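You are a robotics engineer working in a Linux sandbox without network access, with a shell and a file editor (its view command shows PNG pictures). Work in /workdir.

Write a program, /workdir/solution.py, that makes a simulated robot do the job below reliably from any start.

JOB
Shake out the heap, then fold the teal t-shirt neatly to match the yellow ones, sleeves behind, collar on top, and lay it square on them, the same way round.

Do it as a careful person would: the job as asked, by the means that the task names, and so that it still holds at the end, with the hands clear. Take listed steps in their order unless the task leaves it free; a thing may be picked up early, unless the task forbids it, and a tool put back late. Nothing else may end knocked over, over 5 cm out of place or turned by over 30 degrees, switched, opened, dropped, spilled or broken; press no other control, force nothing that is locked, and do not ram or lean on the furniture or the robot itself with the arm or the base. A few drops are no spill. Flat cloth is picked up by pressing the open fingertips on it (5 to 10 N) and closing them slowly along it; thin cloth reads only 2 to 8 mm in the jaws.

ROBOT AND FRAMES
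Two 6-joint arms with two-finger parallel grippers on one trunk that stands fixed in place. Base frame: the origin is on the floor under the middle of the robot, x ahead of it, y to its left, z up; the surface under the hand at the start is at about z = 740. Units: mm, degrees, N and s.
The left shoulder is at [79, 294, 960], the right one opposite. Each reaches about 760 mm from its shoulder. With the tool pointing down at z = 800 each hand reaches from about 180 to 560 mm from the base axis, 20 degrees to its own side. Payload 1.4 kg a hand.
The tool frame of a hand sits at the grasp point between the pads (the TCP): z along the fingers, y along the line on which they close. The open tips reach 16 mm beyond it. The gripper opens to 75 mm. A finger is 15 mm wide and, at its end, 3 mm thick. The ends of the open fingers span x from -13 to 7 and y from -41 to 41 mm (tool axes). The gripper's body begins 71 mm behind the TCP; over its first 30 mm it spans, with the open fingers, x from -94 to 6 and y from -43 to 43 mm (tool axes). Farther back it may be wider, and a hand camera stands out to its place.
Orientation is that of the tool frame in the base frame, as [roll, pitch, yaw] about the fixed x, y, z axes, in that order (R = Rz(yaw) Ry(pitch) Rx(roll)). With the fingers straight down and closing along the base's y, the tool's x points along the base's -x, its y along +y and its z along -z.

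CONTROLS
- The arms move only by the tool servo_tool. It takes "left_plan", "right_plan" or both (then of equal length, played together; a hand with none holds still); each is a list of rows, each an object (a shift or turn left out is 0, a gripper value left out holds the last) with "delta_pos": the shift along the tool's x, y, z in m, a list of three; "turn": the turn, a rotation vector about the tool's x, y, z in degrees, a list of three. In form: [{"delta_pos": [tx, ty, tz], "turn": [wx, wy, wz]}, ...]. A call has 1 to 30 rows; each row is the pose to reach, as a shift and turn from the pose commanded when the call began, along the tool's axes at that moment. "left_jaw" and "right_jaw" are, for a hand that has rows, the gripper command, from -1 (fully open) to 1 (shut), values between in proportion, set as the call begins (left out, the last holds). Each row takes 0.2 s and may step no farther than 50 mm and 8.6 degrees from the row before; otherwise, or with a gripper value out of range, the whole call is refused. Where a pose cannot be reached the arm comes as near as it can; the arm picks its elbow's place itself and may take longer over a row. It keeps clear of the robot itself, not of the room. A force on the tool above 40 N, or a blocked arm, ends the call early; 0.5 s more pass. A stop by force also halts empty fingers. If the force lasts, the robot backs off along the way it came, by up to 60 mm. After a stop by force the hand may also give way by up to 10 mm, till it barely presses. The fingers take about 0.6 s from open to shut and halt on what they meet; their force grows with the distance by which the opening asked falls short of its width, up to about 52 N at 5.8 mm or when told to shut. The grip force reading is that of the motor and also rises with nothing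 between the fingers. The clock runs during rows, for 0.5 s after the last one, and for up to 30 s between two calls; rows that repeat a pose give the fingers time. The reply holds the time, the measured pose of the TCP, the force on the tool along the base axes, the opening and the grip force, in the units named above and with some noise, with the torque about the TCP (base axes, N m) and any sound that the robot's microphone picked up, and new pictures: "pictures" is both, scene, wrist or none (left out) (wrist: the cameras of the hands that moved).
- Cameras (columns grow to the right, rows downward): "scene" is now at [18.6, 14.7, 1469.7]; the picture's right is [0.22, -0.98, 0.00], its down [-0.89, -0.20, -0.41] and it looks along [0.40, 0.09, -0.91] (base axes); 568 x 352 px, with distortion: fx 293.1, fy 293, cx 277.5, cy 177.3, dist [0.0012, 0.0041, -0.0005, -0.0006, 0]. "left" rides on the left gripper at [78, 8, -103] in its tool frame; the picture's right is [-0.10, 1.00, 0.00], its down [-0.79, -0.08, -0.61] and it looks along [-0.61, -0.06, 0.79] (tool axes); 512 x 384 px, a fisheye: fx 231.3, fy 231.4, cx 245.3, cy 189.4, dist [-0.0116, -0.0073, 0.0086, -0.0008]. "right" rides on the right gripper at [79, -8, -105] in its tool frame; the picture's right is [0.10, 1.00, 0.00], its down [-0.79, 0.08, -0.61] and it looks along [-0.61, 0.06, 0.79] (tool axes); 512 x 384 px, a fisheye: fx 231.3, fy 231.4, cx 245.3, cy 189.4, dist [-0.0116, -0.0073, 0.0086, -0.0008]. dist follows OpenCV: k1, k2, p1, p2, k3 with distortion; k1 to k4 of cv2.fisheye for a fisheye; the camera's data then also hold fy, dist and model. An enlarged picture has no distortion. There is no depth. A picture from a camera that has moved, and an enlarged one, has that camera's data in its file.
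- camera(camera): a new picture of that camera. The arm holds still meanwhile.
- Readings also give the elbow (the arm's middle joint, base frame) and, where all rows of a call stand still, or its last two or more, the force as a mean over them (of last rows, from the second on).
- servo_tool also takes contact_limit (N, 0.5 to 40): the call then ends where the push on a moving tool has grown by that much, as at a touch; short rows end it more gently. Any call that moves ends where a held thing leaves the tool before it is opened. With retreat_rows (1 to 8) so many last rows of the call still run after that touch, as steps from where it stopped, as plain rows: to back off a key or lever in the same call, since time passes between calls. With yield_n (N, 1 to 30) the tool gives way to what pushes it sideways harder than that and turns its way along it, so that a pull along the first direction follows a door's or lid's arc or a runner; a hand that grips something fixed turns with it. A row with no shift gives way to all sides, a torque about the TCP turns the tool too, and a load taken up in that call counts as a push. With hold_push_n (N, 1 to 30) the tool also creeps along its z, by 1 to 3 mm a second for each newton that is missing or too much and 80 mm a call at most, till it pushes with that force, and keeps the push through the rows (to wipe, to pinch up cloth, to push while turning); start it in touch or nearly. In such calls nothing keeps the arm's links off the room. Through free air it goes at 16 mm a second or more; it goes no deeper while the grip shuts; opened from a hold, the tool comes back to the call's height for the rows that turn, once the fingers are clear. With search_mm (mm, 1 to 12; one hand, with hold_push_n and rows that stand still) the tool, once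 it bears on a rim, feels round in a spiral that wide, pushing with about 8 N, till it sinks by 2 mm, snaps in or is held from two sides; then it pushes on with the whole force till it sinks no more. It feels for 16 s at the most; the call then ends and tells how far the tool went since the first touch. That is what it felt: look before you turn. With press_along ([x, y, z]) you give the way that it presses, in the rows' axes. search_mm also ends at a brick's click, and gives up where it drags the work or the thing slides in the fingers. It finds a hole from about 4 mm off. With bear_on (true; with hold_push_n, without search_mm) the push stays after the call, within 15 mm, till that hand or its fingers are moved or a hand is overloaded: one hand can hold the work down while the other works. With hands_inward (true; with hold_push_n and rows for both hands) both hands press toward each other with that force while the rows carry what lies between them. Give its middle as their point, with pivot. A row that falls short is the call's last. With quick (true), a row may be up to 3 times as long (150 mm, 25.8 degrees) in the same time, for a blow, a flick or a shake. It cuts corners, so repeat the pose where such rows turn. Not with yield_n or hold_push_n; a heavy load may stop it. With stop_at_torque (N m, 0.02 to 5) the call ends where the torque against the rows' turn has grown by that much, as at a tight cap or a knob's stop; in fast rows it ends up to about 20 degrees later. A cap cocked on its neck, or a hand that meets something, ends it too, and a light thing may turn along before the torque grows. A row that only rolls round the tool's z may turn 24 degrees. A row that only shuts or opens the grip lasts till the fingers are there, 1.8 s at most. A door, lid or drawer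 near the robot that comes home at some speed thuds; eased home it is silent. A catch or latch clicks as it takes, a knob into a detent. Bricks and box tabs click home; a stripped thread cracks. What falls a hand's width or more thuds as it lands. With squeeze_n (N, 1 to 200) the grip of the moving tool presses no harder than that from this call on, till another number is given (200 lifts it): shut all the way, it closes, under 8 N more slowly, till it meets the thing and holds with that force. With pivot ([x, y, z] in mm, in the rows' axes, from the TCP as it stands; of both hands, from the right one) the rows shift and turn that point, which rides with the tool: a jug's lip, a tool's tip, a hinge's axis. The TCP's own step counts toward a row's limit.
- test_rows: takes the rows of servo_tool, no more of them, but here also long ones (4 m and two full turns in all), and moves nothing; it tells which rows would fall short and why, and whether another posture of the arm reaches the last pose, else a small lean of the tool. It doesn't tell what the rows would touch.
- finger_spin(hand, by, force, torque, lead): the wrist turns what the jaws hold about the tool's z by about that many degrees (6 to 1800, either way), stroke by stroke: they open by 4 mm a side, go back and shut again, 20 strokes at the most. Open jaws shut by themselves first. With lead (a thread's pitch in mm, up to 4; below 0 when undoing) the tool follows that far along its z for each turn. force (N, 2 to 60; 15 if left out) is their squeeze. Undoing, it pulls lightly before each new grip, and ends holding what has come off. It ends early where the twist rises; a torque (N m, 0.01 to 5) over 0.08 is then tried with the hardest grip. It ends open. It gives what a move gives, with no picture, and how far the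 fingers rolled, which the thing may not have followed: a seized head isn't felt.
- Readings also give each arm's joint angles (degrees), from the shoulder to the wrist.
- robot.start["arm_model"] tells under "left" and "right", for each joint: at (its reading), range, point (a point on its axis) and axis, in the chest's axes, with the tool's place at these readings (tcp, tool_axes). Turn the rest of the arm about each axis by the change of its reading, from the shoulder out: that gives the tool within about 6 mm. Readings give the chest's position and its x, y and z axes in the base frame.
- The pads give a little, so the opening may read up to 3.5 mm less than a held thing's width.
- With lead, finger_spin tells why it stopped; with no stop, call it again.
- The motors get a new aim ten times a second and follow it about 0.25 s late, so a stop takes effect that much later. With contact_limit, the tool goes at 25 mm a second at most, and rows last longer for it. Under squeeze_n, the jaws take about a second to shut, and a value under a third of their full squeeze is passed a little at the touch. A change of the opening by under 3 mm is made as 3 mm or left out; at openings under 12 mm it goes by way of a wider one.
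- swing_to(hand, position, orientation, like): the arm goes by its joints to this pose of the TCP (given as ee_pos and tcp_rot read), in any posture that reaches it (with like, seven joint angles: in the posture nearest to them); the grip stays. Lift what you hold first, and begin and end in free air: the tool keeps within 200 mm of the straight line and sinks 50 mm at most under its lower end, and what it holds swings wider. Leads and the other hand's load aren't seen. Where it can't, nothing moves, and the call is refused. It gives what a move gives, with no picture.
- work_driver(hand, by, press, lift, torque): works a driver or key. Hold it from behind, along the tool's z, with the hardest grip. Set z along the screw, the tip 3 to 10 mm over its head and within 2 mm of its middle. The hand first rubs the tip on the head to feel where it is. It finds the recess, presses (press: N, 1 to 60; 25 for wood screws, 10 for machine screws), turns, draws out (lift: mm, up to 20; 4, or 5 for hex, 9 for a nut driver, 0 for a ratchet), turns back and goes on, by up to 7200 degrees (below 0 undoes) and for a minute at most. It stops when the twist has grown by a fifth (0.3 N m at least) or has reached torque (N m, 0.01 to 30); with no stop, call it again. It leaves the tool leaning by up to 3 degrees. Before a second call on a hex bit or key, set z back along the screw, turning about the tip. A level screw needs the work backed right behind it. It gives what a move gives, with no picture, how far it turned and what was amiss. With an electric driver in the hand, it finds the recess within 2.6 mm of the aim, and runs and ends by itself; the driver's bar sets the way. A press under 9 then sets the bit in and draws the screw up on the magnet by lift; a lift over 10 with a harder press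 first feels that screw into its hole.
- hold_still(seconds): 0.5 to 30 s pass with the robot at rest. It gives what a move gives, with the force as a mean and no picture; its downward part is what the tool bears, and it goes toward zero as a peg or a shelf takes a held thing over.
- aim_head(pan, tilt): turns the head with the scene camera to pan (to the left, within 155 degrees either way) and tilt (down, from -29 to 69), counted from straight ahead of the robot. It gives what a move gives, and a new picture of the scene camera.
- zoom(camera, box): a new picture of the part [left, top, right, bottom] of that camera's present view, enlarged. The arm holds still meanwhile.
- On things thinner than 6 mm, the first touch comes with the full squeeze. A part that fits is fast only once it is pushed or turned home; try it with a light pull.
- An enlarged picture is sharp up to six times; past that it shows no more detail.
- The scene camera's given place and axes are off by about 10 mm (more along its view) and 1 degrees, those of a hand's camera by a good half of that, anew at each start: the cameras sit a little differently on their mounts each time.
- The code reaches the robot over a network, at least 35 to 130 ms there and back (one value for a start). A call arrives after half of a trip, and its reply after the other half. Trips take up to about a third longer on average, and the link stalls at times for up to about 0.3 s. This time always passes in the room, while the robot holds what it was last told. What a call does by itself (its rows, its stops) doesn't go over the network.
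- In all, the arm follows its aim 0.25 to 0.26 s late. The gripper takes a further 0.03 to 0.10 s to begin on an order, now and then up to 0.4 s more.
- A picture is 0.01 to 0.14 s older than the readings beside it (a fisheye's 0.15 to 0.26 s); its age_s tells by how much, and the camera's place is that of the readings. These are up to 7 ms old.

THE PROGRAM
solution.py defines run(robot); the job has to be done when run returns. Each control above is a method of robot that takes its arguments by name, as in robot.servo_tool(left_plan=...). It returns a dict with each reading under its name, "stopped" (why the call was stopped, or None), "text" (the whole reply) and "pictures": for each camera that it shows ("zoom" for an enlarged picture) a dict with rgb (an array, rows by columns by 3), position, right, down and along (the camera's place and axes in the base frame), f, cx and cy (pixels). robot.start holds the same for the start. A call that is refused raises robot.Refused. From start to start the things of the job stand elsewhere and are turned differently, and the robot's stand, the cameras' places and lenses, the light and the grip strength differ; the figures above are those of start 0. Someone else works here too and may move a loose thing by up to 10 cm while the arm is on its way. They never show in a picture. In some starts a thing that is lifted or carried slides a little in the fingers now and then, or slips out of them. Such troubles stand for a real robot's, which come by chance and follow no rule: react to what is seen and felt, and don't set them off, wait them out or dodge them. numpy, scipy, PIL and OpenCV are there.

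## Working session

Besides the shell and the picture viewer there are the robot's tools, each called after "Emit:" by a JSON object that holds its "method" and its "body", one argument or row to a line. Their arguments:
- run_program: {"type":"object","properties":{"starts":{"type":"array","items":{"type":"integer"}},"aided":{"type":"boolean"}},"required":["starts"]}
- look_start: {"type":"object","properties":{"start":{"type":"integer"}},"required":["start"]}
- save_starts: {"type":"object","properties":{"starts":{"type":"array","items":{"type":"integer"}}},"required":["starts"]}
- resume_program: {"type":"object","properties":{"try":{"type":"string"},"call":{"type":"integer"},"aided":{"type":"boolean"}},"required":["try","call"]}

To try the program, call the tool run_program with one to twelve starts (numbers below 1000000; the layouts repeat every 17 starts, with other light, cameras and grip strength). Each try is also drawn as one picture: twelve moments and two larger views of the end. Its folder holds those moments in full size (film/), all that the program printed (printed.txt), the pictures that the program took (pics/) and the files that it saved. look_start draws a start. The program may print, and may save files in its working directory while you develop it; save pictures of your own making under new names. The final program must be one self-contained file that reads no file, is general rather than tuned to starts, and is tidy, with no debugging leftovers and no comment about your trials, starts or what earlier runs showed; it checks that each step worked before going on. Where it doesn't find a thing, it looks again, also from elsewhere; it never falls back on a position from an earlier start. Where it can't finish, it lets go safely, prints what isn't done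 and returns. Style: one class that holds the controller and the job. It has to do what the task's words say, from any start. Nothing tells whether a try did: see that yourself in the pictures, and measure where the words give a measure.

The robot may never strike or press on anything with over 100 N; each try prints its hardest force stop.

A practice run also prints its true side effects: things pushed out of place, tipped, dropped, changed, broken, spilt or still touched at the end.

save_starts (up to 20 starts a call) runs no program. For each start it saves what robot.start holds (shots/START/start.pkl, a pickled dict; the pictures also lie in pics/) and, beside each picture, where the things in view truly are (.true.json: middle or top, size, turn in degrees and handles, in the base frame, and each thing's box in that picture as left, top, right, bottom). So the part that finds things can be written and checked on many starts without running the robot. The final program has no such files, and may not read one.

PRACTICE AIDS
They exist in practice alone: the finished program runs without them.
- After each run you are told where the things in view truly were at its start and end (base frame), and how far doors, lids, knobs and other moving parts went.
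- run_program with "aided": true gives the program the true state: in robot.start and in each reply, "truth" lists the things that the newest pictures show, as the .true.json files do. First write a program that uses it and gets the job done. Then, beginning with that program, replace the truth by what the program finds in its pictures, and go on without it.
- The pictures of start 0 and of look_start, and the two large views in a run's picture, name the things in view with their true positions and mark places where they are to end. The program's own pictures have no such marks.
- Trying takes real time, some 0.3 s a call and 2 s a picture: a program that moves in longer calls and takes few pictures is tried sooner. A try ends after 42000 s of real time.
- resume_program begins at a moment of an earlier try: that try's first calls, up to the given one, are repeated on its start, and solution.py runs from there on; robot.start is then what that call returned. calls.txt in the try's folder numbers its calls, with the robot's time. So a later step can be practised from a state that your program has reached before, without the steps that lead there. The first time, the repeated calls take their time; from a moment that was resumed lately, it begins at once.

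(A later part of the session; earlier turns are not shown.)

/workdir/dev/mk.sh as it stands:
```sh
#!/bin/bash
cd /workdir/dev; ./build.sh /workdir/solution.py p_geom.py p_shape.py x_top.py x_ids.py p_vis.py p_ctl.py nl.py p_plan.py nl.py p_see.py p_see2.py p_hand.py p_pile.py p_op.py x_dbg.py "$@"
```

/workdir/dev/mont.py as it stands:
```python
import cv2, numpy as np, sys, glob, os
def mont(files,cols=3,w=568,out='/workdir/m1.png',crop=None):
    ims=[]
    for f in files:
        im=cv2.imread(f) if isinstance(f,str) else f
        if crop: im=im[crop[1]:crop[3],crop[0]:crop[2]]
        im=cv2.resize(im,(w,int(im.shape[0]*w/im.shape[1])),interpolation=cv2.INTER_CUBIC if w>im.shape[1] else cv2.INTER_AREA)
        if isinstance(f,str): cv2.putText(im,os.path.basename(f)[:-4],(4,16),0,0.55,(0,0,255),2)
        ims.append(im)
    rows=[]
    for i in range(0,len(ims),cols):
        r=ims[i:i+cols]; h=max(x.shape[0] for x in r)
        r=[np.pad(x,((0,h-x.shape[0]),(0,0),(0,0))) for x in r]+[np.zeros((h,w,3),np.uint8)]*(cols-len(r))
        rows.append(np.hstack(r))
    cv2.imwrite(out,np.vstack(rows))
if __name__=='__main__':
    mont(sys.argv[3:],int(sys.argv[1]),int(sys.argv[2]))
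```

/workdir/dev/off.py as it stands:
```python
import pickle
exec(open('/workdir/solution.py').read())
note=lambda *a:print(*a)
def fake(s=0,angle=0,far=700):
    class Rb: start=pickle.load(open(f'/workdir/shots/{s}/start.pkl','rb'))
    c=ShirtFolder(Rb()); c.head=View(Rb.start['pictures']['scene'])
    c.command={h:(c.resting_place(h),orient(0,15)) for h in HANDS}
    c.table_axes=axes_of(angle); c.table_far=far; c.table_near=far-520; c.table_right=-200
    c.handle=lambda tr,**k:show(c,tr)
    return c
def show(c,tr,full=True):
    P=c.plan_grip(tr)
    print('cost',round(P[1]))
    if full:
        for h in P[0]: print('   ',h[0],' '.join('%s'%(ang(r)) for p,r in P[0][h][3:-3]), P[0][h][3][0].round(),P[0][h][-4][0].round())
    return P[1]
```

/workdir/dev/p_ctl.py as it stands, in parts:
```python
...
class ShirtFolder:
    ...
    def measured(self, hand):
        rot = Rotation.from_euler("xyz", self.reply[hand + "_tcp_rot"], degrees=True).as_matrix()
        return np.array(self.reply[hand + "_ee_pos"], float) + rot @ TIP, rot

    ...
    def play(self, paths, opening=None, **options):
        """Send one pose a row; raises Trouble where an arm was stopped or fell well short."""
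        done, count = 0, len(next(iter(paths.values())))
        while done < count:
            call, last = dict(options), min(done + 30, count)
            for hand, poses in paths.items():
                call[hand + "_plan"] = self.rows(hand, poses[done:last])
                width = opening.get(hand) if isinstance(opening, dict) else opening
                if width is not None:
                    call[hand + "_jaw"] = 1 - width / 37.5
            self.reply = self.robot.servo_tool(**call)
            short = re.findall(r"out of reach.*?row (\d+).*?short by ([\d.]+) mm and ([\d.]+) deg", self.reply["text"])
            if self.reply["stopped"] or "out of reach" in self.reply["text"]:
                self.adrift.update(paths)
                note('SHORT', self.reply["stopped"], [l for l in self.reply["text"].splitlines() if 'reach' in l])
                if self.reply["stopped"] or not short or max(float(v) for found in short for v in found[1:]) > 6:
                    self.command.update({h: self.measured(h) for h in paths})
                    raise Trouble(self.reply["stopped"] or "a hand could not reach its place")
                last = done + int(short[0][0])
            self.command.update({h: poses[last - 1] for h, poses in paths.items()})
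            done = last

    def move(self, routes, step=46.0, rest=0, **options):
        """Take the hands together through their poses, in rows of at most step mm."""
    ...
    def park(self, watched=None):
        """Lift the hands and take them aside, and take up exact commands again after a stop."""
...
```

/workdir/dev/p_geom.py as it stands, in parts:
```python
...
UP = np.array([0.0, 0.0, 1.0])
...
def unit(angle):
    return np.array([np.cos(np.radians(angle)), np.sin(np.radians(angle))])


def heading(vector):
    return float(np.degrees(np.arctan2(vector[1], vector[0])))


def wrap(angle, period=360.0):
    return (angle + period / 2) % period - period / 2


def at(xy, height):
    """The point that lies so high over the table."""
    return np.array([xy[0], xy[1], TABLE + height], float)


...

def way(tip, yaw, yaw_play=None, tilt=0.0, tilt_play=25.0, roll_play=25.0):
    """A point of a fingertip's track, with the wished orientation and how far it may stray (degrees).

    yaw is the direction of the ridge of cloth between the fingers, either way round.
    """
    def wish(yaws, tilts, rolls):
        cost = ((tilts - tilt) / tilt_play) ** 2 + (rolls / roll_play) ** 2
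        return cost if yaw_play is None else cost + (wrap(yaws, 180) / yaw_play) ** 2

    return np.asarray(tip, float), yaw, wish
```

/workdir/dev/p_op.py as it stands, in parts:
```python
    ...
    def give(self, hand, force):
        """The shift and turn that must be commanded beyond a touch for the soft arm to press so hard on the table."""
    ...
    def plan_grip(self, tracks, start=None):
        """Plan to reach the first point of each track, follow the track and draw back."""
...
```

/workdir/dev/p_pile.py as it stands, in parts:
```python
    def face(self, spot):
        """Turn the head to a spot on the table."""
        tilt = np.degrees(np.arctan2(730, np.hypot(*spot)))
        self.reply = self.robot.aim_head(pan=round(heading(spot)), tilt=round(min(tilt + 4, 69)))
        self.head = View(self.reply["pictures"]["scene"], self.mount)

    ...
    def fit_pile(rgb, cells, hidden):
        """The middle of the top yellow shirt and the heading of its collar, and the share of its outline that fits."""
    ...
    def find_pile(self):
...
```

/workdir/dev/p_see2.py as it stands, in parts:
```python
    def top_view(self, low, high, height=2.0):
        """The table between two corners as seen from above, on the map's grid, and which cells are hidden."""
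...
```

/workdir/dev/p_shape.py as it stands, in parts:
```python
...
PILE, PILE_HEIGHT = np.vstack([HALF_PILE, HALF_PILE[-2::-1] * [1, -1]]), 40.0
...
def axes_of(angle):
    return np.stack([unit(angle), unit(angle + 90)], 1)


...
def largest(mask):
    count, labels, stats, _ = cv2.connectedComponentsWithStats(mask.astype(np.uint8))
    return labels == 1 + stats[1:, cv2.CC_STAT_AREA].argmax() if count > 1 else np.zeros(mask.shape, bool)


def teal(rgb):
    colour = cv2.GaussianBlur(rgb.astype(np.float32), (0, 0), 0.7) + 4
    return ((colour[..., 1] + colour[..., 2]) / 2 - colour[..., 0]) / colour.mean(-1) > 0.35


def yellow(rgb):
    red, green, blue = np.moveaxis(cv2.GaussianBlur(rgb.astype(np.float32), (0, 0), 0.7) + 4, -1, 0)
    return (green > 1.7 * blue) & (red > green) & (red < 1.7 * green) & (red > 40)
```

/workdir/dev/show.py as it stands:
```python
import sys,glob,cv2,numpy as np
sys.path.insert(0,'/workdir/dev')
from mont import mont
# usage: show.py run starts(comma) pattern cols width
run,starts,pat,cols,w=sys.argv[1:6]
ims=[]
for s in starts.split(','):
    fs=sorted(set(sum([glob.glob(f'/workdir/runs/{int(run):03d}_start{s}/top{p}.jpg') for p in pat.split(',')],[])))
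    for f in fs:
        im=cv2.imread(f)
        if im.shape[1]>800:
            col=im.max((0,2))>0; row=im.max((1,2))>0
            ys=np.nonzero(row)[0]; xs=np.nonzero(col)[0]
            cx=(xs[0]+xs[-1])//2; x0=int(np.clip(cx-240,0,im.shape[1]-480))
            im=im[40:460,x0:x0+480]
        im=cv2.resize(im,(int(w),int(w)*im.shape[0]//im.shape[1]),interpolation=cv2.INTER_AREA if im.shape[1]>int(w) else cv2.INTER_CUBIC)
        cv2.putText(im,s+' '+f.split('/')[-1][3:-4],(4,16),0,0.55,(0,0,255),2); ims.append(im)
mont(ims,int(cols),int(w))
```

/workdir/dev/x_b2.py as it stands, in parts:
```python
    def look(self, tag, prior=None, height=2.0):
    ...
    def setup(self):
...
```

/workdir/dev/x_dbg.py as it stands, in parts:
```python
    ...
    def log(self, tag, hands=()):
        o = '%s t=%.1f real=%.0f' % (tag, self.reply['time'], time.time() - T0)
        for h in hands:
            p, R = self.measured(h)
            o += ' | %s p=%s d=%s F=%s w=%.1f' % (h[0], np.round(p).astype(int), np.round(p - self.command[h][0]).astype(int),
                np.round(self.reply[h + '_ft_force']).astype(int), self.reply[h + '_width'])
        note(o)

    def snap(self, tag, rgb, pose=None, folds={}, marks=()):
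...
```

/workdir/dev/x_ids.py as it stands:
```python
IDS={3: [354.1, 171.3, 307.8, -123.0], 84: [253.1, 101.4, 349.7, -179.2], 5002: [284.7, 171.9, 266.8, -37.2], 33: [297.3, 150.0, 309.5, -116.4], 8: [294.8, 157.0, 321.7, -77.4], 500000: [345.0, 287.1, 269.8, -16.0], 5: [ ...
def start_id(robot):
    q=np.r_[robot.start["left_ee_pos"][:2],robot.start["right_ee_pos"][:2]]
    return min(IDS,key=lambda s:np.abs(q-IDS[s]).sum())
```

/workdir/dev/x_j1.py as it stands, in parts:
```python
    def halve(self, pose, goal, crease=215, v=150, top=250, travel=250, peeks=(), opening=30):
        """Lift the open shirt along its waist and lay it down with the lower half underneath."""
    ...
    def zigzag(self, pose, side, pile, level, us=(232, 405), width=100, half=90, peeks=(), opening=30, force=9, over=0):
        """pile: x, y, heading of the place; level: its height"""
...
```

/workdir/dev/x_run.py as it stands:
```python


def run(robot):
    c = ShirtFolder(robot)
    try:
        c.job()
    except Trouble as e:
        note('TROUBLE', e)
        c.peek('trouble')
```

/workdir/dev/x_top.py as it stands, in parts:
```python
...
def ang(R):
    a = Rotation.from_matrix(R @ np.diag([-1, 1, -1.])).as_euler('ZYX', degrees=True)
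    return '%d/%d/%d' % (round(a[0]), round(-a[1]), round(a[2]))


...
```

```bash
cd /workdir/dev; python3 - <<'E'
import re
s=open('p_geom.py').read()
s=s.replace("def way(tip, yaw, yaw_play=None, tilt=0.0, tilt_play=25.0, roll_play=25.0):","def way(tip, yaw, yaw_play=None, tilt=0.0, tilt_play=25.0, roll_play=25.0, period=180.0):")
s=s.replace("wrap(yaws, 180)","wrap(yaws, period)")
open('p_geom.py','w').write(s)
s=open('p_ctl.py').read()
s=s.replace("found[1:]) > 6:","found[1:]) > 15:")
open('p_ctl.py','w').write(s)
E
cat > x_j2.py <<'E'

    def push(self, pile, shift, turn=0.0, lean=12):
        normal = min((pile[2] + k * 90 for k in range(4)), key=lambda a: abs(wrap(heading(shift) - a)))
        skew = np.clip(wrap(heading(shift) - normal), -22, 22)
        direction = unit(normal + skew)
        length = shift @ direction
        middle = pile[:2] - 10 * unit(pile[2])
        depth = 104 if abs(wrap(normal - pile[2], 180)) < 45 else 89
        contact = middle - direction * depth / np.cos(np.radians(skew)) - 10 * unit(normal)
        track = [way(at(contact - 35 * unit(normal), 10), normal + 180, 6, -lean, 12, 4, 360)]
        for s in np.linspace(0, 1, 2 + int(length / 70)):
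            tip = middle + s * length * direction + axes_of(s * turn) @ (contact - middle)
            track.append(way(at(tip, 10), normal + 180 + s * turn, 4, -lean, 12, 4, 360))
        track.append(way(at(tip - 25 * unit(normal + turn), 12), normal + 180 + turn, 6, -lean, 12, 8, 360))
        tracks = {'left': track}
        poses, cost = self.plan_grip(tracks)
        note('push', pile, shift, 'skew', skew, 'len', length, 'plan', round(cost), [ang(r) for p, r in poses['left'][3:-3]])
        if getattr(self, 'dry', 0):
            return np.r_[pile[:2] + length * direction, pile[2] + turn]
        p = poses['left']
        self.move({'left': p[:4]}, opening=75, step=35)
        self.log('down', poses)
        self.move({'left': p[4:-4]}, step=22)
        self.log('pushed', poses)
        self.move({'left': p[-4:-2]})
        return np.r_[pile[:2] + length * direction, pile[2] + turn]

    def see_pile(self, centre):
        self.park(centre)
        self.face(centre)
        rgb, hidden = self.top_view(centre - 190, centre + 190, PILE_HEIGHT - 2)
        pile, share = self.fit_pile(rgb, ndimage.binary_fill_holes(largest(yellow(rgb) & ~ndimage.binary_fill_holes(teal(rgb)))), hidden)
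        note('PILE', pile, share, [(t['centre'], t['yaw'] + 90) for t in self.reply.get('truth', []) if 'yellow' in t['name']])
        self.snap('pile', rgb, marks=PILE @ axes_of(pile[2]).T + pile[:2])
        return pile

    def job(self):
        sid = start_id(self.robot)
        P = lambda x, y, a: np.array([x, y, a, 0, 0.])
        opening, force, u2 = {0: (30, 9, 405), 9: (45, 9, 405), 15: (30, 14, 405), 2: (45, 14, 405), 3: (30, 9, 420), 7: (45, 9, 420), 12: (22, 9, 410), 10: (60, 9, 410)}[sid]
        self.setup()
        pose, _ = self.look('start')
        a = 55
        goal = P(375, max(-130, (self.table_right + 120 - 375 * self.table_axes[0, 1]) / self.table_axes[1, 1] - 20), a)
        self.halve(pose, goal, peeks=(6,))
        pose, folds = self.look('halved', None, 4)
        home = pile = self.find_pile()
        stage = np.array([410., max(270, goal[1] + 380)])
        try:
            for _ in range(3):
                if np.linalg.norm(stage - pile[:2]) < 35:
                    break
                pile = self.see_pile(self.push(pile, stage - pile[:2])[:2])
        except Trouble as e:
            note('TROUBLE', e)
            pile = self.see_pile(stage)
        self.park()
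        self.face((400, 80))
        pose, folds = self.look('halved', None, 4)
        self.zigzag(pose, 1, pile, 42, us=(folds[0][1] + 14, u2), width=86 + opening / 2, opening=opening, force=force, peeks=(3, 6, 8))
        self.face(pile[:2])
        self.park(pile[:2])
        try:
            self.look('laid', None, 50)
        except Trouble as e:
            note('TROUBLE', e)
        pile = self.push(pile, home[:2] - pile[:2], lean=25)
        self.park(pile[:2])
        self.face(pile[:2])
        note('EXPECT', pile, [(t['centre'], t['yaw'] + 90) for t in self.reply.get('truth', []) if 'yellow' in t['name']])
        self.look('back', None, 50)
E
./mk.sh x_b1.py x_b2.py x_j1.py x_j2.py x_run.py
cat > o5.py <<'E'
exec(open('off.py').read())
c=fake(); c.dry=1
P=lambda x,y,a:np.array([x,y,a,0,0.])
PILES=[(441,492,33),(306,492,18),(455,437,-13),(530,452,2),(433,500,-20),(379,601,6),(499,355,-22),(529,467,-30),(307,538,46),(245,500,20),(566,278,9)]
c.handle=lambda tr,**k:show(c,tr,False)
for h in PILES:
    print('==',h); pile=np.array(h,float); stage=np.array([410,280.])
    for _ in range(3):
        if np.linalg.norm(stage-pile[:2])<35: break
        pile=c.push(pile,stage-pile[:2])
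    c.zigzag(P(375,-110,55),1,pile,42)
    c.push(pile,h[:2]-pile[:2],lean=25)
E
time python3 o5.py | cut -c1-200
```

```text
== (441, 492, 33)
push [441. 492.  33.] [ -31. -212.] skew -22.0 len 202.18988403423185 plan 21 ['123/-10/0', '123/-10/0', '123/-10/0', '123/-10/0', '123/-10/0', '123/-10/0']
push [479.6 293.5  33. ] [-69.6 -13.5] skew -22.0 len 70.88194970670511 plan 28 ['33/20/0', '33/10/0', '33/5/0', '33/-5/0', '33/0/0']
cost 51
push [410. 280.  33.] [ 31. 212.] skew -22.0 len 202.18988403423188 plan 10 ['-57/-15/0', '-57/-20/0', '-57/-25/0', '-57/-25/0', '-57/-25/0', '-57/-20/0']
== (306, 492, 18)
push [306. 492.  18.] [ 104. -212.] skew 8.131000544938559 len 236.13555429032706 plan 33 ['98/10/0', '108/10/0', '108/-5/0', '108/-10/0', '108/-10/0', '108/-10/0', '108/-10/0']
cost 60
push [410. 280.  18.] [-104.  212.] skew 8.131000544938559 len 236.1355542903271 plan 11 ['-72/-20/0', '-72/-25/0', '-72/-25/0', '-72/-25/0', '-72/-25/0', '-72/-25/0', '-72/-20/0']
== (455, 437, -13)
push [455. 437. -13.] [ -45. -157.] skew -2.993584097729922 len 163.3217682980441 plan 14 ['77/5/0', '77/-5/0', '77/-10/0', '77/-10/0', '77/-10/0', '77/-10/0']
cost 105
push [410. 280. -13.] [ 45. 157.] skew -2.993584097729922 len 163.3217682980441 plan 19 ['-103/-25/0', '-103/-25/0', '-103/-25/0', '-103/-25/0', '-103/-25/0', '-103/-20/0']
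== (530, 452, 2)
push [530. 452.   2.] [-120. -172.] skew -22.0 len 202.6695479742565 plan 49 ['92/15/-10', '92/5/-10', '92/0/0', '92/-10/0', '92/-10/0', '92/-10/0']
push [460.7 261.6   2. ] [-50.7  18.4] skew -22.0 len 53.93564984229399 plan 20 ['2/15/0', '2/10/0', '2/0/0', '2/5/0']
cost 75
push [410. 280.   2.] [120. 172.] skew -22.0 len 202.6695479742565 plan 15 ['-88/-25/0', '-88/-25/0', '-88/-25/0', '-88/-25/0', '-88/-25/0', '-88/-20/0']
== (433, 500, -20)
push [433. 500. -20.] [ -23. -220.] skew 14.03166780248307 len 221.19900542271884 plan 17 ['70/10/0', '70/0/0', '70/-10/0', '70/-10/0', '70/-10/0', '70/-10/0', '70/-10/0']
cost 268
push [410. 280. -20.] [ 23. 220.] skew 14.03166780248307 len 221.19900542271884 plan 22 ['-110/-25/0', '-110/-25/0', '-110/-25/0', '-110/-25/0', '-110/-25/0', '-110/-25/0', '-110/-20/0']
== (379, 601, 6)
push [379. 601.   6.] [  31. -321.] skew -0.48386880468706295 len 322.49341078539885 plan 26 ['96/10/0', '96/5/0', '96/-5/0', '96/-10/0', '96/-10/0', '96/-10/0', '96/-10/0', '96/-10/0']
cost 70
push [410. 280.   6.] [-31. 321.] skew -0.48386880468706295 len 322.49341078539885 plan 14 ['-84/-25/0', '-84/-25/0', '-84/-25/0', '-84/-25/0', '-84/-25/0', '-84/-25/0', '-84/-25/0', '-84/-20/0']
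== (499, 355, -22)
push [499. 355. -22.] [-89. -75.] skew -22.0 len 115.77507999624959 plan 26 ['68/15/0', '68/10/0', '68/-5/0', '68/-10/0', '68/-10/0']
cost 254
push [418.6 271.7 -22. ] [80.4 83.3] skew -22.0 len 115.77507999624957 plan 22 ['-112/-25/0', '-112/-25/0', '-112/-25/0', '-112/-25/0', '-112/-20/0']
== (529, 467, -30)
push [529. 467. -30.] [-119. -187.] skew -2.471192290848478 len 221.65288177689004 plan 54 ['60/30/0', '60/25/0', '60/10/0', '60/0/0', '60/-10/0', '60/-10/0', '60/-10/0']
cost 606
push [410. 280. -30.] [119. 187.] skew -2.471192290848478 len 221.65288177689007 plan 35 ['-120/-25/0', '-120/-25/0', '-120/-25/0', '-120/-25/0', '-120/-25/0', '-110/-25/0', '-110/-20/0']
== (307, 538, 46)
push [307. 538.  46.] [ 103. -258.] skew -22.0 len 277.58860230859847 plan 69 ['136/35/0', '136/20/0', '136/0/0', '136/-10/0', '136/-10/0', '136/-15/0', '136/-10/0']
cost 44
push [419.9 284.4  46. ] [-112.9  253.6] skew -22.0 len 277.58860230859847 plan 12 ['-44/-10/0', '-44/-15/0', '-44/-20/0', '-44/-25/0', '-44/-25/0', '-44/-25/0', '-44/-20/0']
== (245, 500, 20)
push [245. 500.  20.] [ 165. -220.] skew 16.86989764584405 len 275.0 plan 569 ['140/45/10', '120/45/10', '110/35/10', '110/5/0', '110/-5/0', '110/-10/0', '110/-10/0']
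cost 59
push [410. 280.  20.] [-165.  220.] skew 16.86989764584405 len 274.99999999999994 plan 12 ['-70/-15/0', '-70/-20/0', '-70/-25/0', '-70/-25/0', '-70/-25/0', '-70/-25/0', '-70/-20/0']
== (566, 278, 9)
push [566. 278.   9.] [-156.    2.] skew -9.734521034254811 len 156.01281998605114 plan 150 ['-1/45/0', '9/35/0', '9/20/0', '9/10/0', '9/0/0', '9/0/0']
cost 66
push [410. 280.   9.] [156.  -2.] skew -9.734521034254783 len 156.0128199860511 plan 451 ['-141/-5/-20', '-151/-25/-10', '-151/-40/-10', '-151/-40/-20', '-151/-40/-20', '-151/-30/-30']
real	0m30.521s
user	0m50.638s
sys	0m1.807s
```

```bash
cd /workdir/dev; python3 - <<'E'
s=open('x_j2.py').read()
s=s.replace('''    def see_pile(self''','''    def slide(self, pile, goal, force=7):
        n = 2 + int(np.linalg.norm(goal[:2] - pile[:2]) / 70)
        track = []
        for s in np.linspace(0, 1, n):
            p = pile + (goal - pile) * s
            track.append(way(at(p[:2] - 10 * unit(p[2]), 43), p[2], None, 0, 15, 1))
        poses, cost = self.plan_grip({'left': track})
        p = poses['left']
        note('slide', pile, goal, round(cost), [ang(r) for _, r in p[3:-3]])
        self.move({'left': p[:3]}, opening=75)
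        self.move({'left': p[3:4]}, step=20)
        self.log('touch', poses)
        shift, turn = self.give('left', force)
        shift = shift - np.clip(self.measured('left')[0][2] - p[3][0][2], 0, 20) * UP
        self.move({'left': [(p[3][0] + shift, turn @ p[3][1])]}, step=20)
        self.log('press', poses)
        self.move({'left': [(t + shift, turn @ r) for t, r in p[4:-3]]}, step=22)
        self.log('slid', poses)
        self.move({'left': p[-4:-2]})
        return goal

    def see_pile(self''')
s=s.replace('''                pile = self.see_pile(self.push(pile, stage - pile[:2])[:2])
''','''                shift, turn = stage - pile[:2], np.clip(pile[2], 15, 40) - pile[2]
                if sid in (0, 15, 10) and not _:
                    pile = self.see_pile(self.slide(pile, np.r_[stage, pile[2] + turn])[:2])
                else:
                    pile = self.see_pile(self.push(pile, shift, np.clip(turn, -np.hypot(*shift) / 6, np.hypot(*shift) / 6))[:2])
''')
s=s.replace("stage = np.array([410., max(270, goal[1] + 380)])","stage = np.array([420., max(255, goal[1] + 360)])")
s=s.replace("pile = self.push(pile, home[:2] - pile[:2], lean=25)","pile = self.push(pile, home[:2] - pile[:2], np.clip(home[2] - pile[2], -20, 20), lean=25)")
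open('x_j2.py','w').write(s)
E
./mk.sh x_b1.py x_b2.py x_j1.py x_j2.py x_run.py
cat > o6.py <<'E'
exec(open('off.py').read())
c=fake(); c.dry=1
P=lambda x,y,a:np.array([x,y,a,0,0.])
c.handle=lambda tr,**k:print('%5d'%c.plan_grip(tr)[1],end='')
for a in (-20,-10,0,15,30):
  for side in (1,-1):
    print(a,side,end=': ')
    for x,y in ((420,200),(420,250),(420,300),(470,250),(370,250),(370,300)):
        c.zigzag(P(375,-110,55),side,np.array([x,y,a],float),42)
    print()
E
time python3 o6.py; python3 -c "
exec(open('x_ids.py').read()); print(sorted(IDS))"
```

```text
-20 1:    68   96  705  221   83  343
-20 -1:    95  111  148  122  100  134
-10 1:    60   77  305   93   72  107
-10 -1:    93   98  121  108   92  115
0 1:    51   66   91   77   61   86
0 -1:    89   94  106  102   90  102
15 1:    44   54   70   61   54   69
15 -1:    88   90   98   99   85   91
30 1:    37   45   56   51   47   57
30 -1:    84   89   94   93   83   88
[0, 1, 2, 3, 4, 5, 6, 7, 8, 9, 10, 11, 12, 13, 14, 15, 16, 17, 18, 19, 33, 50, 67, 84, 101, 118, 135, 1000, 1001, 4242, 5002, 20003, 31337, 77777, 123456, 500000, 999999]
real	2m2.727s
user	3m22.869s
sys	0m5.821s
```

Emit:
{"method": "run_program", "body": {
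  "starts": [0,9,15,2,3,7,12,10],
  "aided": true
}}

```text
start 0: the program ran to its end; ended at 112 s after 60 calls; force stops 0; side effects: tee pile was pushed out of place; picture: runs/015_start0/film.png
truly, at the start (base frame, mm): teal t-shirt middle [461.0, 77.0, 742.0], its own corners (two of the hem, then the upper outer ends) [[220.0, 230.0, 742.0], [239.0, -102.0, 742.0], [589.0, -169.0, 743.0], [561.0, 335.0, 743.0]], the middle of its top edge [663.0, 88.0, 742.0], 100% lying open; folded yellow t-shirt middle [441.0, 492.0, 771.0], turned -57.0 degrees; folded yellow t-shirt middle [448.0, 497.0, 750.0], turned -60.0 degrees
truly, at the end (base frame, mm): teal t-shirt middle [310.0, 431.0, 796.0], its own corners (two of the hem, then the upper outer ends) [[223.0, 391.0, 770.0], [259.0, 355.0, 757.0], [348.0, 516.0, 782.0], [376.0, 432.0, 792.0]], the middle of its top edge [412.0, 505.0, 803.0], 29% lying open; folded yellow t-shirt middle [333.0, 442.0, 771.0], turned -52.0 degrees; folded yellow t-shirt middle [337.0, 446.0, 750.0], turned -54.0 degrees; tea towel middle [-61.0, 650.0, 913.0], its own corners [[116.0, 552.0, 911.0], [113.0, 556.0, 913.0], [107.0, 555.0, 914.0], [102.0, 554.0, 916.0]], 27% lying open; washing basket middle [390.0, 876.0, 782.0], turned -85.0 degrees
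truly, parts that move: blender speed dial turns from 0 (shut) to 120 (open) degrees: 0 at the start, 0 to 0 on the way, 0 at the end

start 9: the program ran to its end; ended at 105 s after 57 calls; force stops 0; side effects: none; picture: runs/015_start9/film.png
truly, at the start (base frame, mm): teal t-shirt middle [451.0, -39.0, 742.0], its own corners (two of the hem, then the upper outer ends) [[243.0, 156.0, 742.0], [200.0, -174.0, 742.0], [532.0, -304.0, 743.0], [598.0, 196.0, 743.0]], the middle of its top edge [652.0, -65.0, 742.0], 100% lying open; folded yellow t-shirt middle [499.0, 355.0, 771.0], turned -112.0 degrees; folded yellow t-shirt middle [508.0, 354.0, 750.0], turned -115.0 degrees
truly, at the end (base frame, mm): teal t-shirt middle [453.0, 381.0, 798.0], its own corners (two of the hem, then the upper outer ends) [[551.0, 409.0, 783.0], [530.0, 390.0, 783.0], [453.0, 434.0, 783.0], [485.0, 367.0, 792.0]], the middle of its top edge [555.0, 327.0, 787.0], 25% lying open; tea towel middle [89.0, 612.0, 913.0], its own corners [[242.0, 480.0, 911.0], [240.0, 485.0, 913.0], [234.0, 484.0, 914.0], [229.0, 485.0, 916.0]], 27% lying open; folded yellow t-shirt middle [467.0, 368.0, 771.0], turned -104.0 degrees; folded yellow t-shirt middle [472.0, 359.0, 750.0], turned -104.0 degrees; blender speed dial middle [173.0, 823.0, 995.0], turned to 0.0 degrees (shut 0.0, open 120.0); washing basket middle [576.0, 742.0, 782.0], turned -96.0 degrees; blender middle [183.0, 915.0, 985.0], turned -6.0 degrees
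truly, parts that move: blender speed dial turns from 0 (shut) to 120 (open) degrees: 0 at the start, 0 to 0 on the way, 0 at the end

start 15: the program ran to its end; ended at 74 s after 45 calls; force stops 0; side effects: tee pile was pushed out of place; tee is still touched; picture: runs/015_start15/film.png
truly, at the start (base frame, mm): teal t-shirt middle [464.0, 23.0, 742.0], its own corners (two of the hem, then the upper outer ends) [[255.0, 218.0, 742.0], [213.0, -113.0, 742.0], [546.0, -242.0, 743.0], [609.0, 259.0, 743.0]], the middle of its top edge [665.0, -3.0, 742.0], 100% lying open; folded yellow t-shirt middle [525.0, 418.0, 771.0], turned -89.0 degrees; folded yellow t-shirt middle [537.0, 426.0, 750.0], turned -91.0 degrees
truly, at the end (base frame, mm): teal t-shirt middle [432.0, -43.0, 747.0], its own corners (two of the hem, then the upper outer ends) [[370.0, 125.0, 742.0], [614.0, -63.0, 742.0], [588.0, -159.0, 741.0], [294.0, 66.0, 741.0]], the middle of its top edge [497.0, 52.0, 743.0], 53% lying open; folded yellow t-shirt middle [419.0, 276.0, 771.0], turned -76.0 degrees; folded yellow t-shirt middle [429.0, 286.0, 750.0], turned -79.0 degrees
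truly, parts that move: blender speed dial turns from 0 (shut) to 120 (open) degrees: 0 at the start, 0 to 0 on the way, 0 at the end

start 2: the program ran to its end; ended at 108 s after 56 calls; force stops 0; side effects: none; picture: runs/015_start2/film.png
truly, at the start (base frame, mm): teal t-shirt middle [449.0, -44.0, 742.0], its own corners (two of the hem, then the upper outer ends) [[263.0, 172.0, 742.0], [184.0, -151.0, 742.0], [500.0, -317.0, 743.0], [620.0, 173.0, 743.0]], the middle of its top edge [646.0, -93.0, 742.0], 100% lying open; folded yellow t-shirt middle [455.0, 437.0, 771.0], turned -103.0 degrees; folded yellow t-shirt middle [466.0, 438.0, 750.0], turned -106.0 degrees
truly, at the end (base frame, mm): teal t-shirt middle [402.0, 450.0, 799.0], its own corners (two of the hem, then the upper outer ends) [[477.0, 472.0, 786.0], [487.0, 447.0, 783.0], [447.0, 490.0, 782.0], [434.0, 416.0, 801.0]], the middle of its top edge [512.0, 418.0, 785.0], 26% lying open; folded yellow t-shirt middle [411.0, 431.0, 771.0], turned -93.0 degrees; tea towel middle [154.0, 703.0, 913.0], its own corners [[286.0, 550.0, 911.0], [286.0, 555.0, 913.0], [279.0, 555.0, 914.0], [274.0, 557.0, 916.0]], 27% lying open; folded yellow t-shirt middle [424.0, 436.0, 750.0], turned -95.0 degrees; blender speed dial middle [268.0, 899.0, 995.0], turned to 0.0 degrees (shut 0.0, open 120.0)
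truly, parts that move: blender speed dial turns from 0 (shut) to 120 (open) degrees: 0 at the start, 0 to 0 on the way, 0 at the end

start 3: the program ran to its end; ended at 113 s after 58 calls; force stops 0; side effects: tee pile was pushed out of place; tee pile is still touched; tee is still touched; picture: runs/015_start3/film.png
truly, at the start (base frame, mm): teal t-shirt middle [427.0, 3.0, 742.0], its own corners (two of the hem, then the upper outer ends) [[237.0, 215.0, 742.0], [165.0, -110.0, 742.0], [485.0, -268.0, 743.0], [594.0, 224.0, 743.0]], the middle of its top edge [625.0, -41.0, 742.0], 100% lying open; folded yellow t-shirt middle [530.0, 452.0, 771.0], turned -88.0 degrees; folded yellow t-shirt middle [542.0, 461.0, 750.0], turned -91.0 degrees
truly, at the end (base frame, mm): teal t-shirt middle [481.0, 328.0, 789.0], its own corners (two of the hem, then the upper outer ends) [[414.0, 353.0, 773.0], [377.0, 335.0, 741.0], [550.0, 406.0, 783.0], [550.0, 286.0, 788.0]], the middle of its top edge [626.0, 340.0, 784.0], 27% lying open; folded yellow t-shirt middle [536.0, 332.0, 771.0], turned -78.0 degrees; folded yellow t-shirt middle [542.0, 330.0, 750.0], turned -80.0 degrees
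truly, parts that move: blender speed dial turns from 0 (shut) to 120 (open) degrees: 0 at the start, 0 to 0 on the way, 0 at the end

start 7: the program ran to its end; ended at 87 s after 48 calls; force stops 0; side effects: tee pile was pushed out of place; tee is still touched; picture: runs/015_start7/film.png
truly, at the start (base frame, mm): teal t-shirt middle [480.0, 156.0, 742.0], its own corners (two of the hem, then the upper outer ends) [[244.0, 317.0, 742.0], [252.0, -16.0, 742.0], [600.0, -93.0, 743.0], [588.0, 411.0, 743.0]], the middle of its top edge [682.0, 161.0, 742.0], 100% lying open; folded yellow t-shirt middle [379.0, 601.0, 771.0], turned -84.0 degrees; folded yellow t-shirt middle [389.0, 606.0, 750.0], turned -87.0 degrees
truly, at the end (base frame, mm): teal t-shirt middle [385.0, 326.0, 805.0], its own corners (two of the hem, then the upper outer ends) [[457.0, 382.0, 792.0], [446.0, 376.0, 783.0], [402.0, 368.0, 782.0], [404.0, 313.0, 803.0]], the middle of its top edge [499.0, 336.0, 786.0], 24% lying open; folded yellow t-shirt middle [409.0, 319.0, 771.0], turned -76.0 degrees; folded yellow t-shirt middle [421.0, 325.0, 750.0], turned -78.0 degrees
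truly, parts that move: blender speed dial turns from 0 (shut) to 120 (open) degrees: 0 at the start, 0 to 0 on the way, 0 at the end

start 12: the program ran to its end; ended at 115 s after 64 calls; force stops 0; side effects: tee pile was pushed out of place; tee is still touched; picture: runs/015_start12/film.png
truly, at the start (base frame, mm): teal t-shirt middle [465.0, 142.0, 742.0], its own corners (two of the hem, then the upper outer ends) [[199.0, 245.0, 742.0], [282.0, -77.0, 742.0], [639.0, -74.0, 743.0], [513.0, 414.0, 743.0]], the middle of its top edge [661.0, 192.0, 742.0], 100% lying open; folded yellow t-shirt middle [307.0, 538.0, 771.0], turned -44.0 degrees; folded yellow t-shirt middle [311.0, 545.0, 750.0], turned -47.0 degrees
truly, at the end (base frame, mm): teal t-shirt middle [240.0, 462.0, 799.0], its own corners (two of the hem, then the upper outer ends) [[222.0, 396.0, 742.0], [171.0, 517.0, 755.0], [238.0, 528.0, 783.0], [325.0, 485.0, 798.0]], the middle of its top edge [317.0, 562.0, 783.0], 25% lying open; folded yellow t-shirt middle [268.0, 486.0, 771.0], turned -35.0 degrees; folded yellow t-shirt middle [281.0, 501.0, 750.0], turned -39.0 degrees; tea towel middle [-150.0, 614.0, 913.0], its own corners [[40.0, 545.0, 911.0], [37.0, 549.0, 913.0], [31.0, 546.0, 914.0], [26.0, 545.0, 916.0]], 27% lying open; washing basket middle [259.0, 909.0, 782.0], turned -76.0 degrees

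start 10: the program ran to its end; ended at 109 s after 60 calls; force stops 1, the hardest at 40 N; side effects: tee pile was pushed out of place; picture: runs/015_start10/film.png
truly, at the start (base frame, mm): teal t-shirt middle [436.0, -10.0, 742.0], its own corners (two of the hem, then the upper outer ends) [[247.0, 204.0, 742.0], [173.0, -121.0, 742.0], [491.0, -281.0, 743.0], [604.0, 211.0, 743.0]], the middle of its top edge [633.0, -55.0, 742.0], 100% lying open; folded yellow t-shirt middle [529.0, 467.0, 771.0], turned -120.0 degrees; folded yellow t-shirt middle [539.0, 465.0, 750.0], turned -122.0 degrees
truly, at the end (base frame, mm): teal t-shirt middle [401.0, 293.0, 794.0], its own corners (two of the hem, then the upper outer ends) [[472.0, 363.0, 783.0], [497.0, 290.0, 783.0], [438.0, 340.0, 783.0], [401.0, 288.0, 797.0]], the middle of its top edge [516.0, 306.0, 783.0], 29% lying open; folded yellow t-shirt middle [415.0, 277.0, 771.0], turned -78.0 degrees; folded yellow t-shirt middle [423.0, 282.0, 750.0], turned -81.0 degrees
truly, parts that move: blender speed dial turns from 0 (shut) to 120 (open) degrees: 0 at the start, 0 to 0 on the way, 0 at the end
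```

```bash
cd /workdir; for s in 0 9 15 2 3 7 12 10; do echo "== $s"; grep -E "LOOK|TROUBLE|SHORT|^PILE|^push |^slide" runs/015_start$s/log.txt | sed -E "s/array//g; s/prior.*//; s/\['.*//; s/\{'name.*//; s/([0-9]\.[0-9]{2})[0-9]+/\1/g" | grep -v "LOOK start" | cut -c1-170; done; python3 dev/show.py 15 0,9,2,3 '*halved,*peek,*laid,*back,*trouble' 8 230; cp m1.png m2.png;  python3 dev/show.py 15 7,12,10,15 '*halved,*peek,*laid,*back,*trouble' 8 230
```

```text
== 0
LOOK halved [ 376.9 -132.6   54.6   -0.1   -0.6] {0: ([215. , 214.7])} gaps 6.4 -39.0 7.0 area 79754 
PILE [438.2 489.7  32.8] 0.79 [
slide [438.2 489.7  32.8] [420.  255.   32.8] 1 
PILE [408.8 282.5  31.8] 0.91 [([412.0, 282.0, 771.0], 33.0), ([418.0, 287.0, 750.0], 30.0)]
LOOK halved [ 377.3 -132.7   54.7   -0.1   -0.5] {0: ([214.9, 215. ])} gaps 6.4 -40.0 6.0 area 79754 
TROUBLE no print
push [408.8 282.5  31.8] [ 29.3 207.3] skew -22.0 len 199.20 plan 15 
TROUBLE no print
== 9
LOOK halved [ 386.5 -135.3   54.6   -1.3   -1.7] {0: ([216.5, 217.2])} gaps 6.1 -35.0 9.0 area 77841 
PILE [497.7 348.7 -22.3] 0.87 [
push [497.7 348.7 -22.3] [-77.7 -93.7] skew -17.39 len 121.72 plan 30 
PILE [443.4 264.   -1.4] 1.00 [([445.0, 269.0, 771.0], -1.0), ([455.0, 270.0, 750.0], -1.0)]
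LOOK halved [ 386.5 -135.1   54.6   -1.4   -1.9] {0: ([216.6, 216.9])} gaps 6.0 -34.0 9.0 area 77816 
TROUBLE no print
push [443.4 264.   -1.4] [54.3 84.7] skew -22.0 len 99.31 plan 16 
TROUBLE no print
== 15
LOOK halved [ 379.8 -133.2   53.2   -0.5   -0.7] {0: ([216.3, 213.8])} gaps 5.7 -37.0 14.0 area 80870 
PILE [524.4 413.7   1.3] 0.87 [
slide [524.4 413.7   1.3] [420. 255.  15.] 1 
PILE [419.6 274.7  13.5] 0.96 [([419.0, 276.0, 771.0], 14.0), ([429.0, 286.0, 750.0], 11.0)]
LOOK halved [ 379.5 -133.1   53.    -0.4   -0.6] {0: ([216.5, 213.7])} gaps 5.8 -37.0 13.0 area 80798 
SHORT None 
SHORT None 
TROUBLE a hand could not reach its place
== 2
LOOK halved [ 385.8 -136.7   54.7   -0.5   -0.3] {0: ([213.3, 208.9])} gaps 6.0 -35.0 5.0 area 81207 
PILE [456.3 431.9 -13.8] 0.9 [
push [456.3 431.9 -13.8] [ -36.3 -176.9] skew 2.16 len 180.59 plan 22 
PILE [415.  260.4  12.8] 0.99 [([414.0, 262.0, 771.0], 13.0), ([423.0, 259.0, 750.0], 11.0)]
LOOK halved [ 385.8 -136.8   54.7   -0.6   -0.3] {0: ([213.5, 208.8])} gaps 6.1 -35.0 5.0 area 81099 
LOOK laid [321.8 256.2  13.2  -1.6  -0.7] {1: ([106.8,  88.4]), -1: ([ 38.7, 105.3]), 0: ([197.3, 197.9])} gaps 9.0 -36.0 3.0 area 35651 
push [415.  260.4  12.8] [ 41.4 171.5] skew -22.0 len 175.88 plan 15 
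LOOK back [319.1 461.7  -3.3  -2.4  -1.4] {1: ([122. ,  78.2]), -1: ([ 62.9, 111.8]), 0: ([200.8, 199.7])} gaps 13.5 -50.0 3.0 area 36673 
== 3
LOOK halved [ 377.9 -145.2   52.3   -0.2   -0.9] {0: ([219.2, 214.6])} gaps 6.3 -33.0 20.0 area 82105 
PILE [529.1 447.4   1.8] 0.86 [
push [529.1 447.4   1.8] [-109.1 -192.4] skew -22.0 len 218.29 plan 57 
PILE [480.  258.8  17.2] 0.84 [([481.0, 260.0, 771.0], 17.0), ([487.0, 257.0, 750.0], 15.0)]
push [480.  258.8  17.2] [-60.   -3.8] skew -13.59 len 60.14 plan 34 
PILE [410.9 238.5  23.6] 0.87 [([411.0, 239.0, 771.0], 23.0), ([417.0, 238.0, 750.0], 21.0)]
LOOK halved [ 378.  -145.2   52.3   -0.2   -1. ] {0: ([219. , 214.9])} gaps 6.4 -32.0 20.0 area 82120 
LOOK laid [309.  195.7  17.1  -1.2  -0. ] {1: ([ 56.1, 113.3]), -1: ([39.6, 54.5]), 0: ([163.1, 131.3])} gaps 9.1 -34.0 18.0 area 38131 
push [410.9 238.5  23.6] [118.2 209. ] skew 22.0 len 232.00 plan 844 
SHORT None 
TROUBLE a hand could not reach its place
== 7
LOOK halved [373.9 -61.1  55.3  -0.3  -0.4] {0: ([215.8, 214.6])} gaps 6.0 -42.0 20.0 area 81351 
PILE [380.4 594.8   6.5] 0.79 [
push [380.4 594.8   6.5] [  39.6 -285.5] skew 1.39 len 288.18 plan 32 
PILE [409.6 316.4  13.7] 0.99 [([409.0, 319.0, 771.0], 14.0), ([421.0, 325.0, 750.0], 12.0)]
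LOOK halved [373.9 -61.2  55.2  -0.2  -0.4] {0: ([216.3, 214.4])} gaps 6.0 -40.0 19.0 area 81362 
SHORT None 
SHORT None ["right hand out of reach, approached as far as the arm can: row 11 (row 11: the arm would meet the robot's body; short by 11.0 mm and 3.0 degrees)"]
SHORT None ["right hand out of reach, approached as far as the arm can: row 1 (row 1: the arm would meet the robot's body; short by 17.0 mm and 5.0 degrees)"]
TROUBLE a hand could not reach its place
== 12
LOOK halved [376.7 -89.8  53.6  -0.3  -1.3] {0: ([217.4, 214.8])} gaps 5.7 -35.0 19.0 area 81284 
PILE [306.5 536.8  45.8] 0.57 [
push [306.5 536.8  45.8] [ 113.5 -267.2] skew -22.0 len 290.32 plan 54 
PILE [439.4 283.8  41.4] 0.79 [([441.0, 283.0, 771.0], 42.0), ([448.0, 287.0, 750.0], 40.0)]
LOOK halved [376.5 -89.9  53.6  -0.3  -1.2] {0: ([218. , 214.8])} gaps 5.8 -37.0 19.0 area 81178 
LOOK laid [367.7 225.7  45.5  -0.4   0.7] {1: ([112. ,  68.8]), -1: ([98. , 82.7]), 0: ([139.9, 142. ])} gaps 16.2 -52.0 12.0 area 37672 
push [439.4 283.8  41.4] [-132.9  253. ] skew -13.68 len 285.81 plan 23 
TROUBLE no print
== 10
LOOK halved [ 376.4 -149.5   54.6   -0.7   -0.1] {0: ([220.3, 209.6])} gaps 6.2 -36.0 8.0 area 79522 
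PILE [527.3 458.3 -29.4] 0.75 [
slide [527.3 458.3 -29.4] [420. 255.  15.] 1 
PILE [412.2 275.7  11.6] 0.99 [([414.0, 278.0, 771.0], 12.0), ([423.0, 282.0, 750.0], 9.0)]
LOOK halved [ 376.7 -149.6   54.7   -0.7   -0. ] {0: ([220. , 209.7])} gaps 6.1 -36.0 7.0 area 79607 
LOOK laid [323.6 254.4  18.3  -1.5  -1.1] {1: ([148. ,  94.1]), -1: ([ 27.7, 116.6]), 0: ([205.7, 201.6])} gaps 6.4 -29.0 3.0 area 41378 
push [412.2 275.7  11.6] [115.1 182.6] skew -22.0 len 200.42 plan 16 
SHORT stopped in row 3 (left hand): the force on the tool passed its limit at 40 N (the readings are from after the stop); the commanded pose is now the measured one []
TROUBLE stopped in row 3 (left hand): the force on the tool passed its limit at 40 N (the readings are from after the stop); the commanded pose is now the measured one
```

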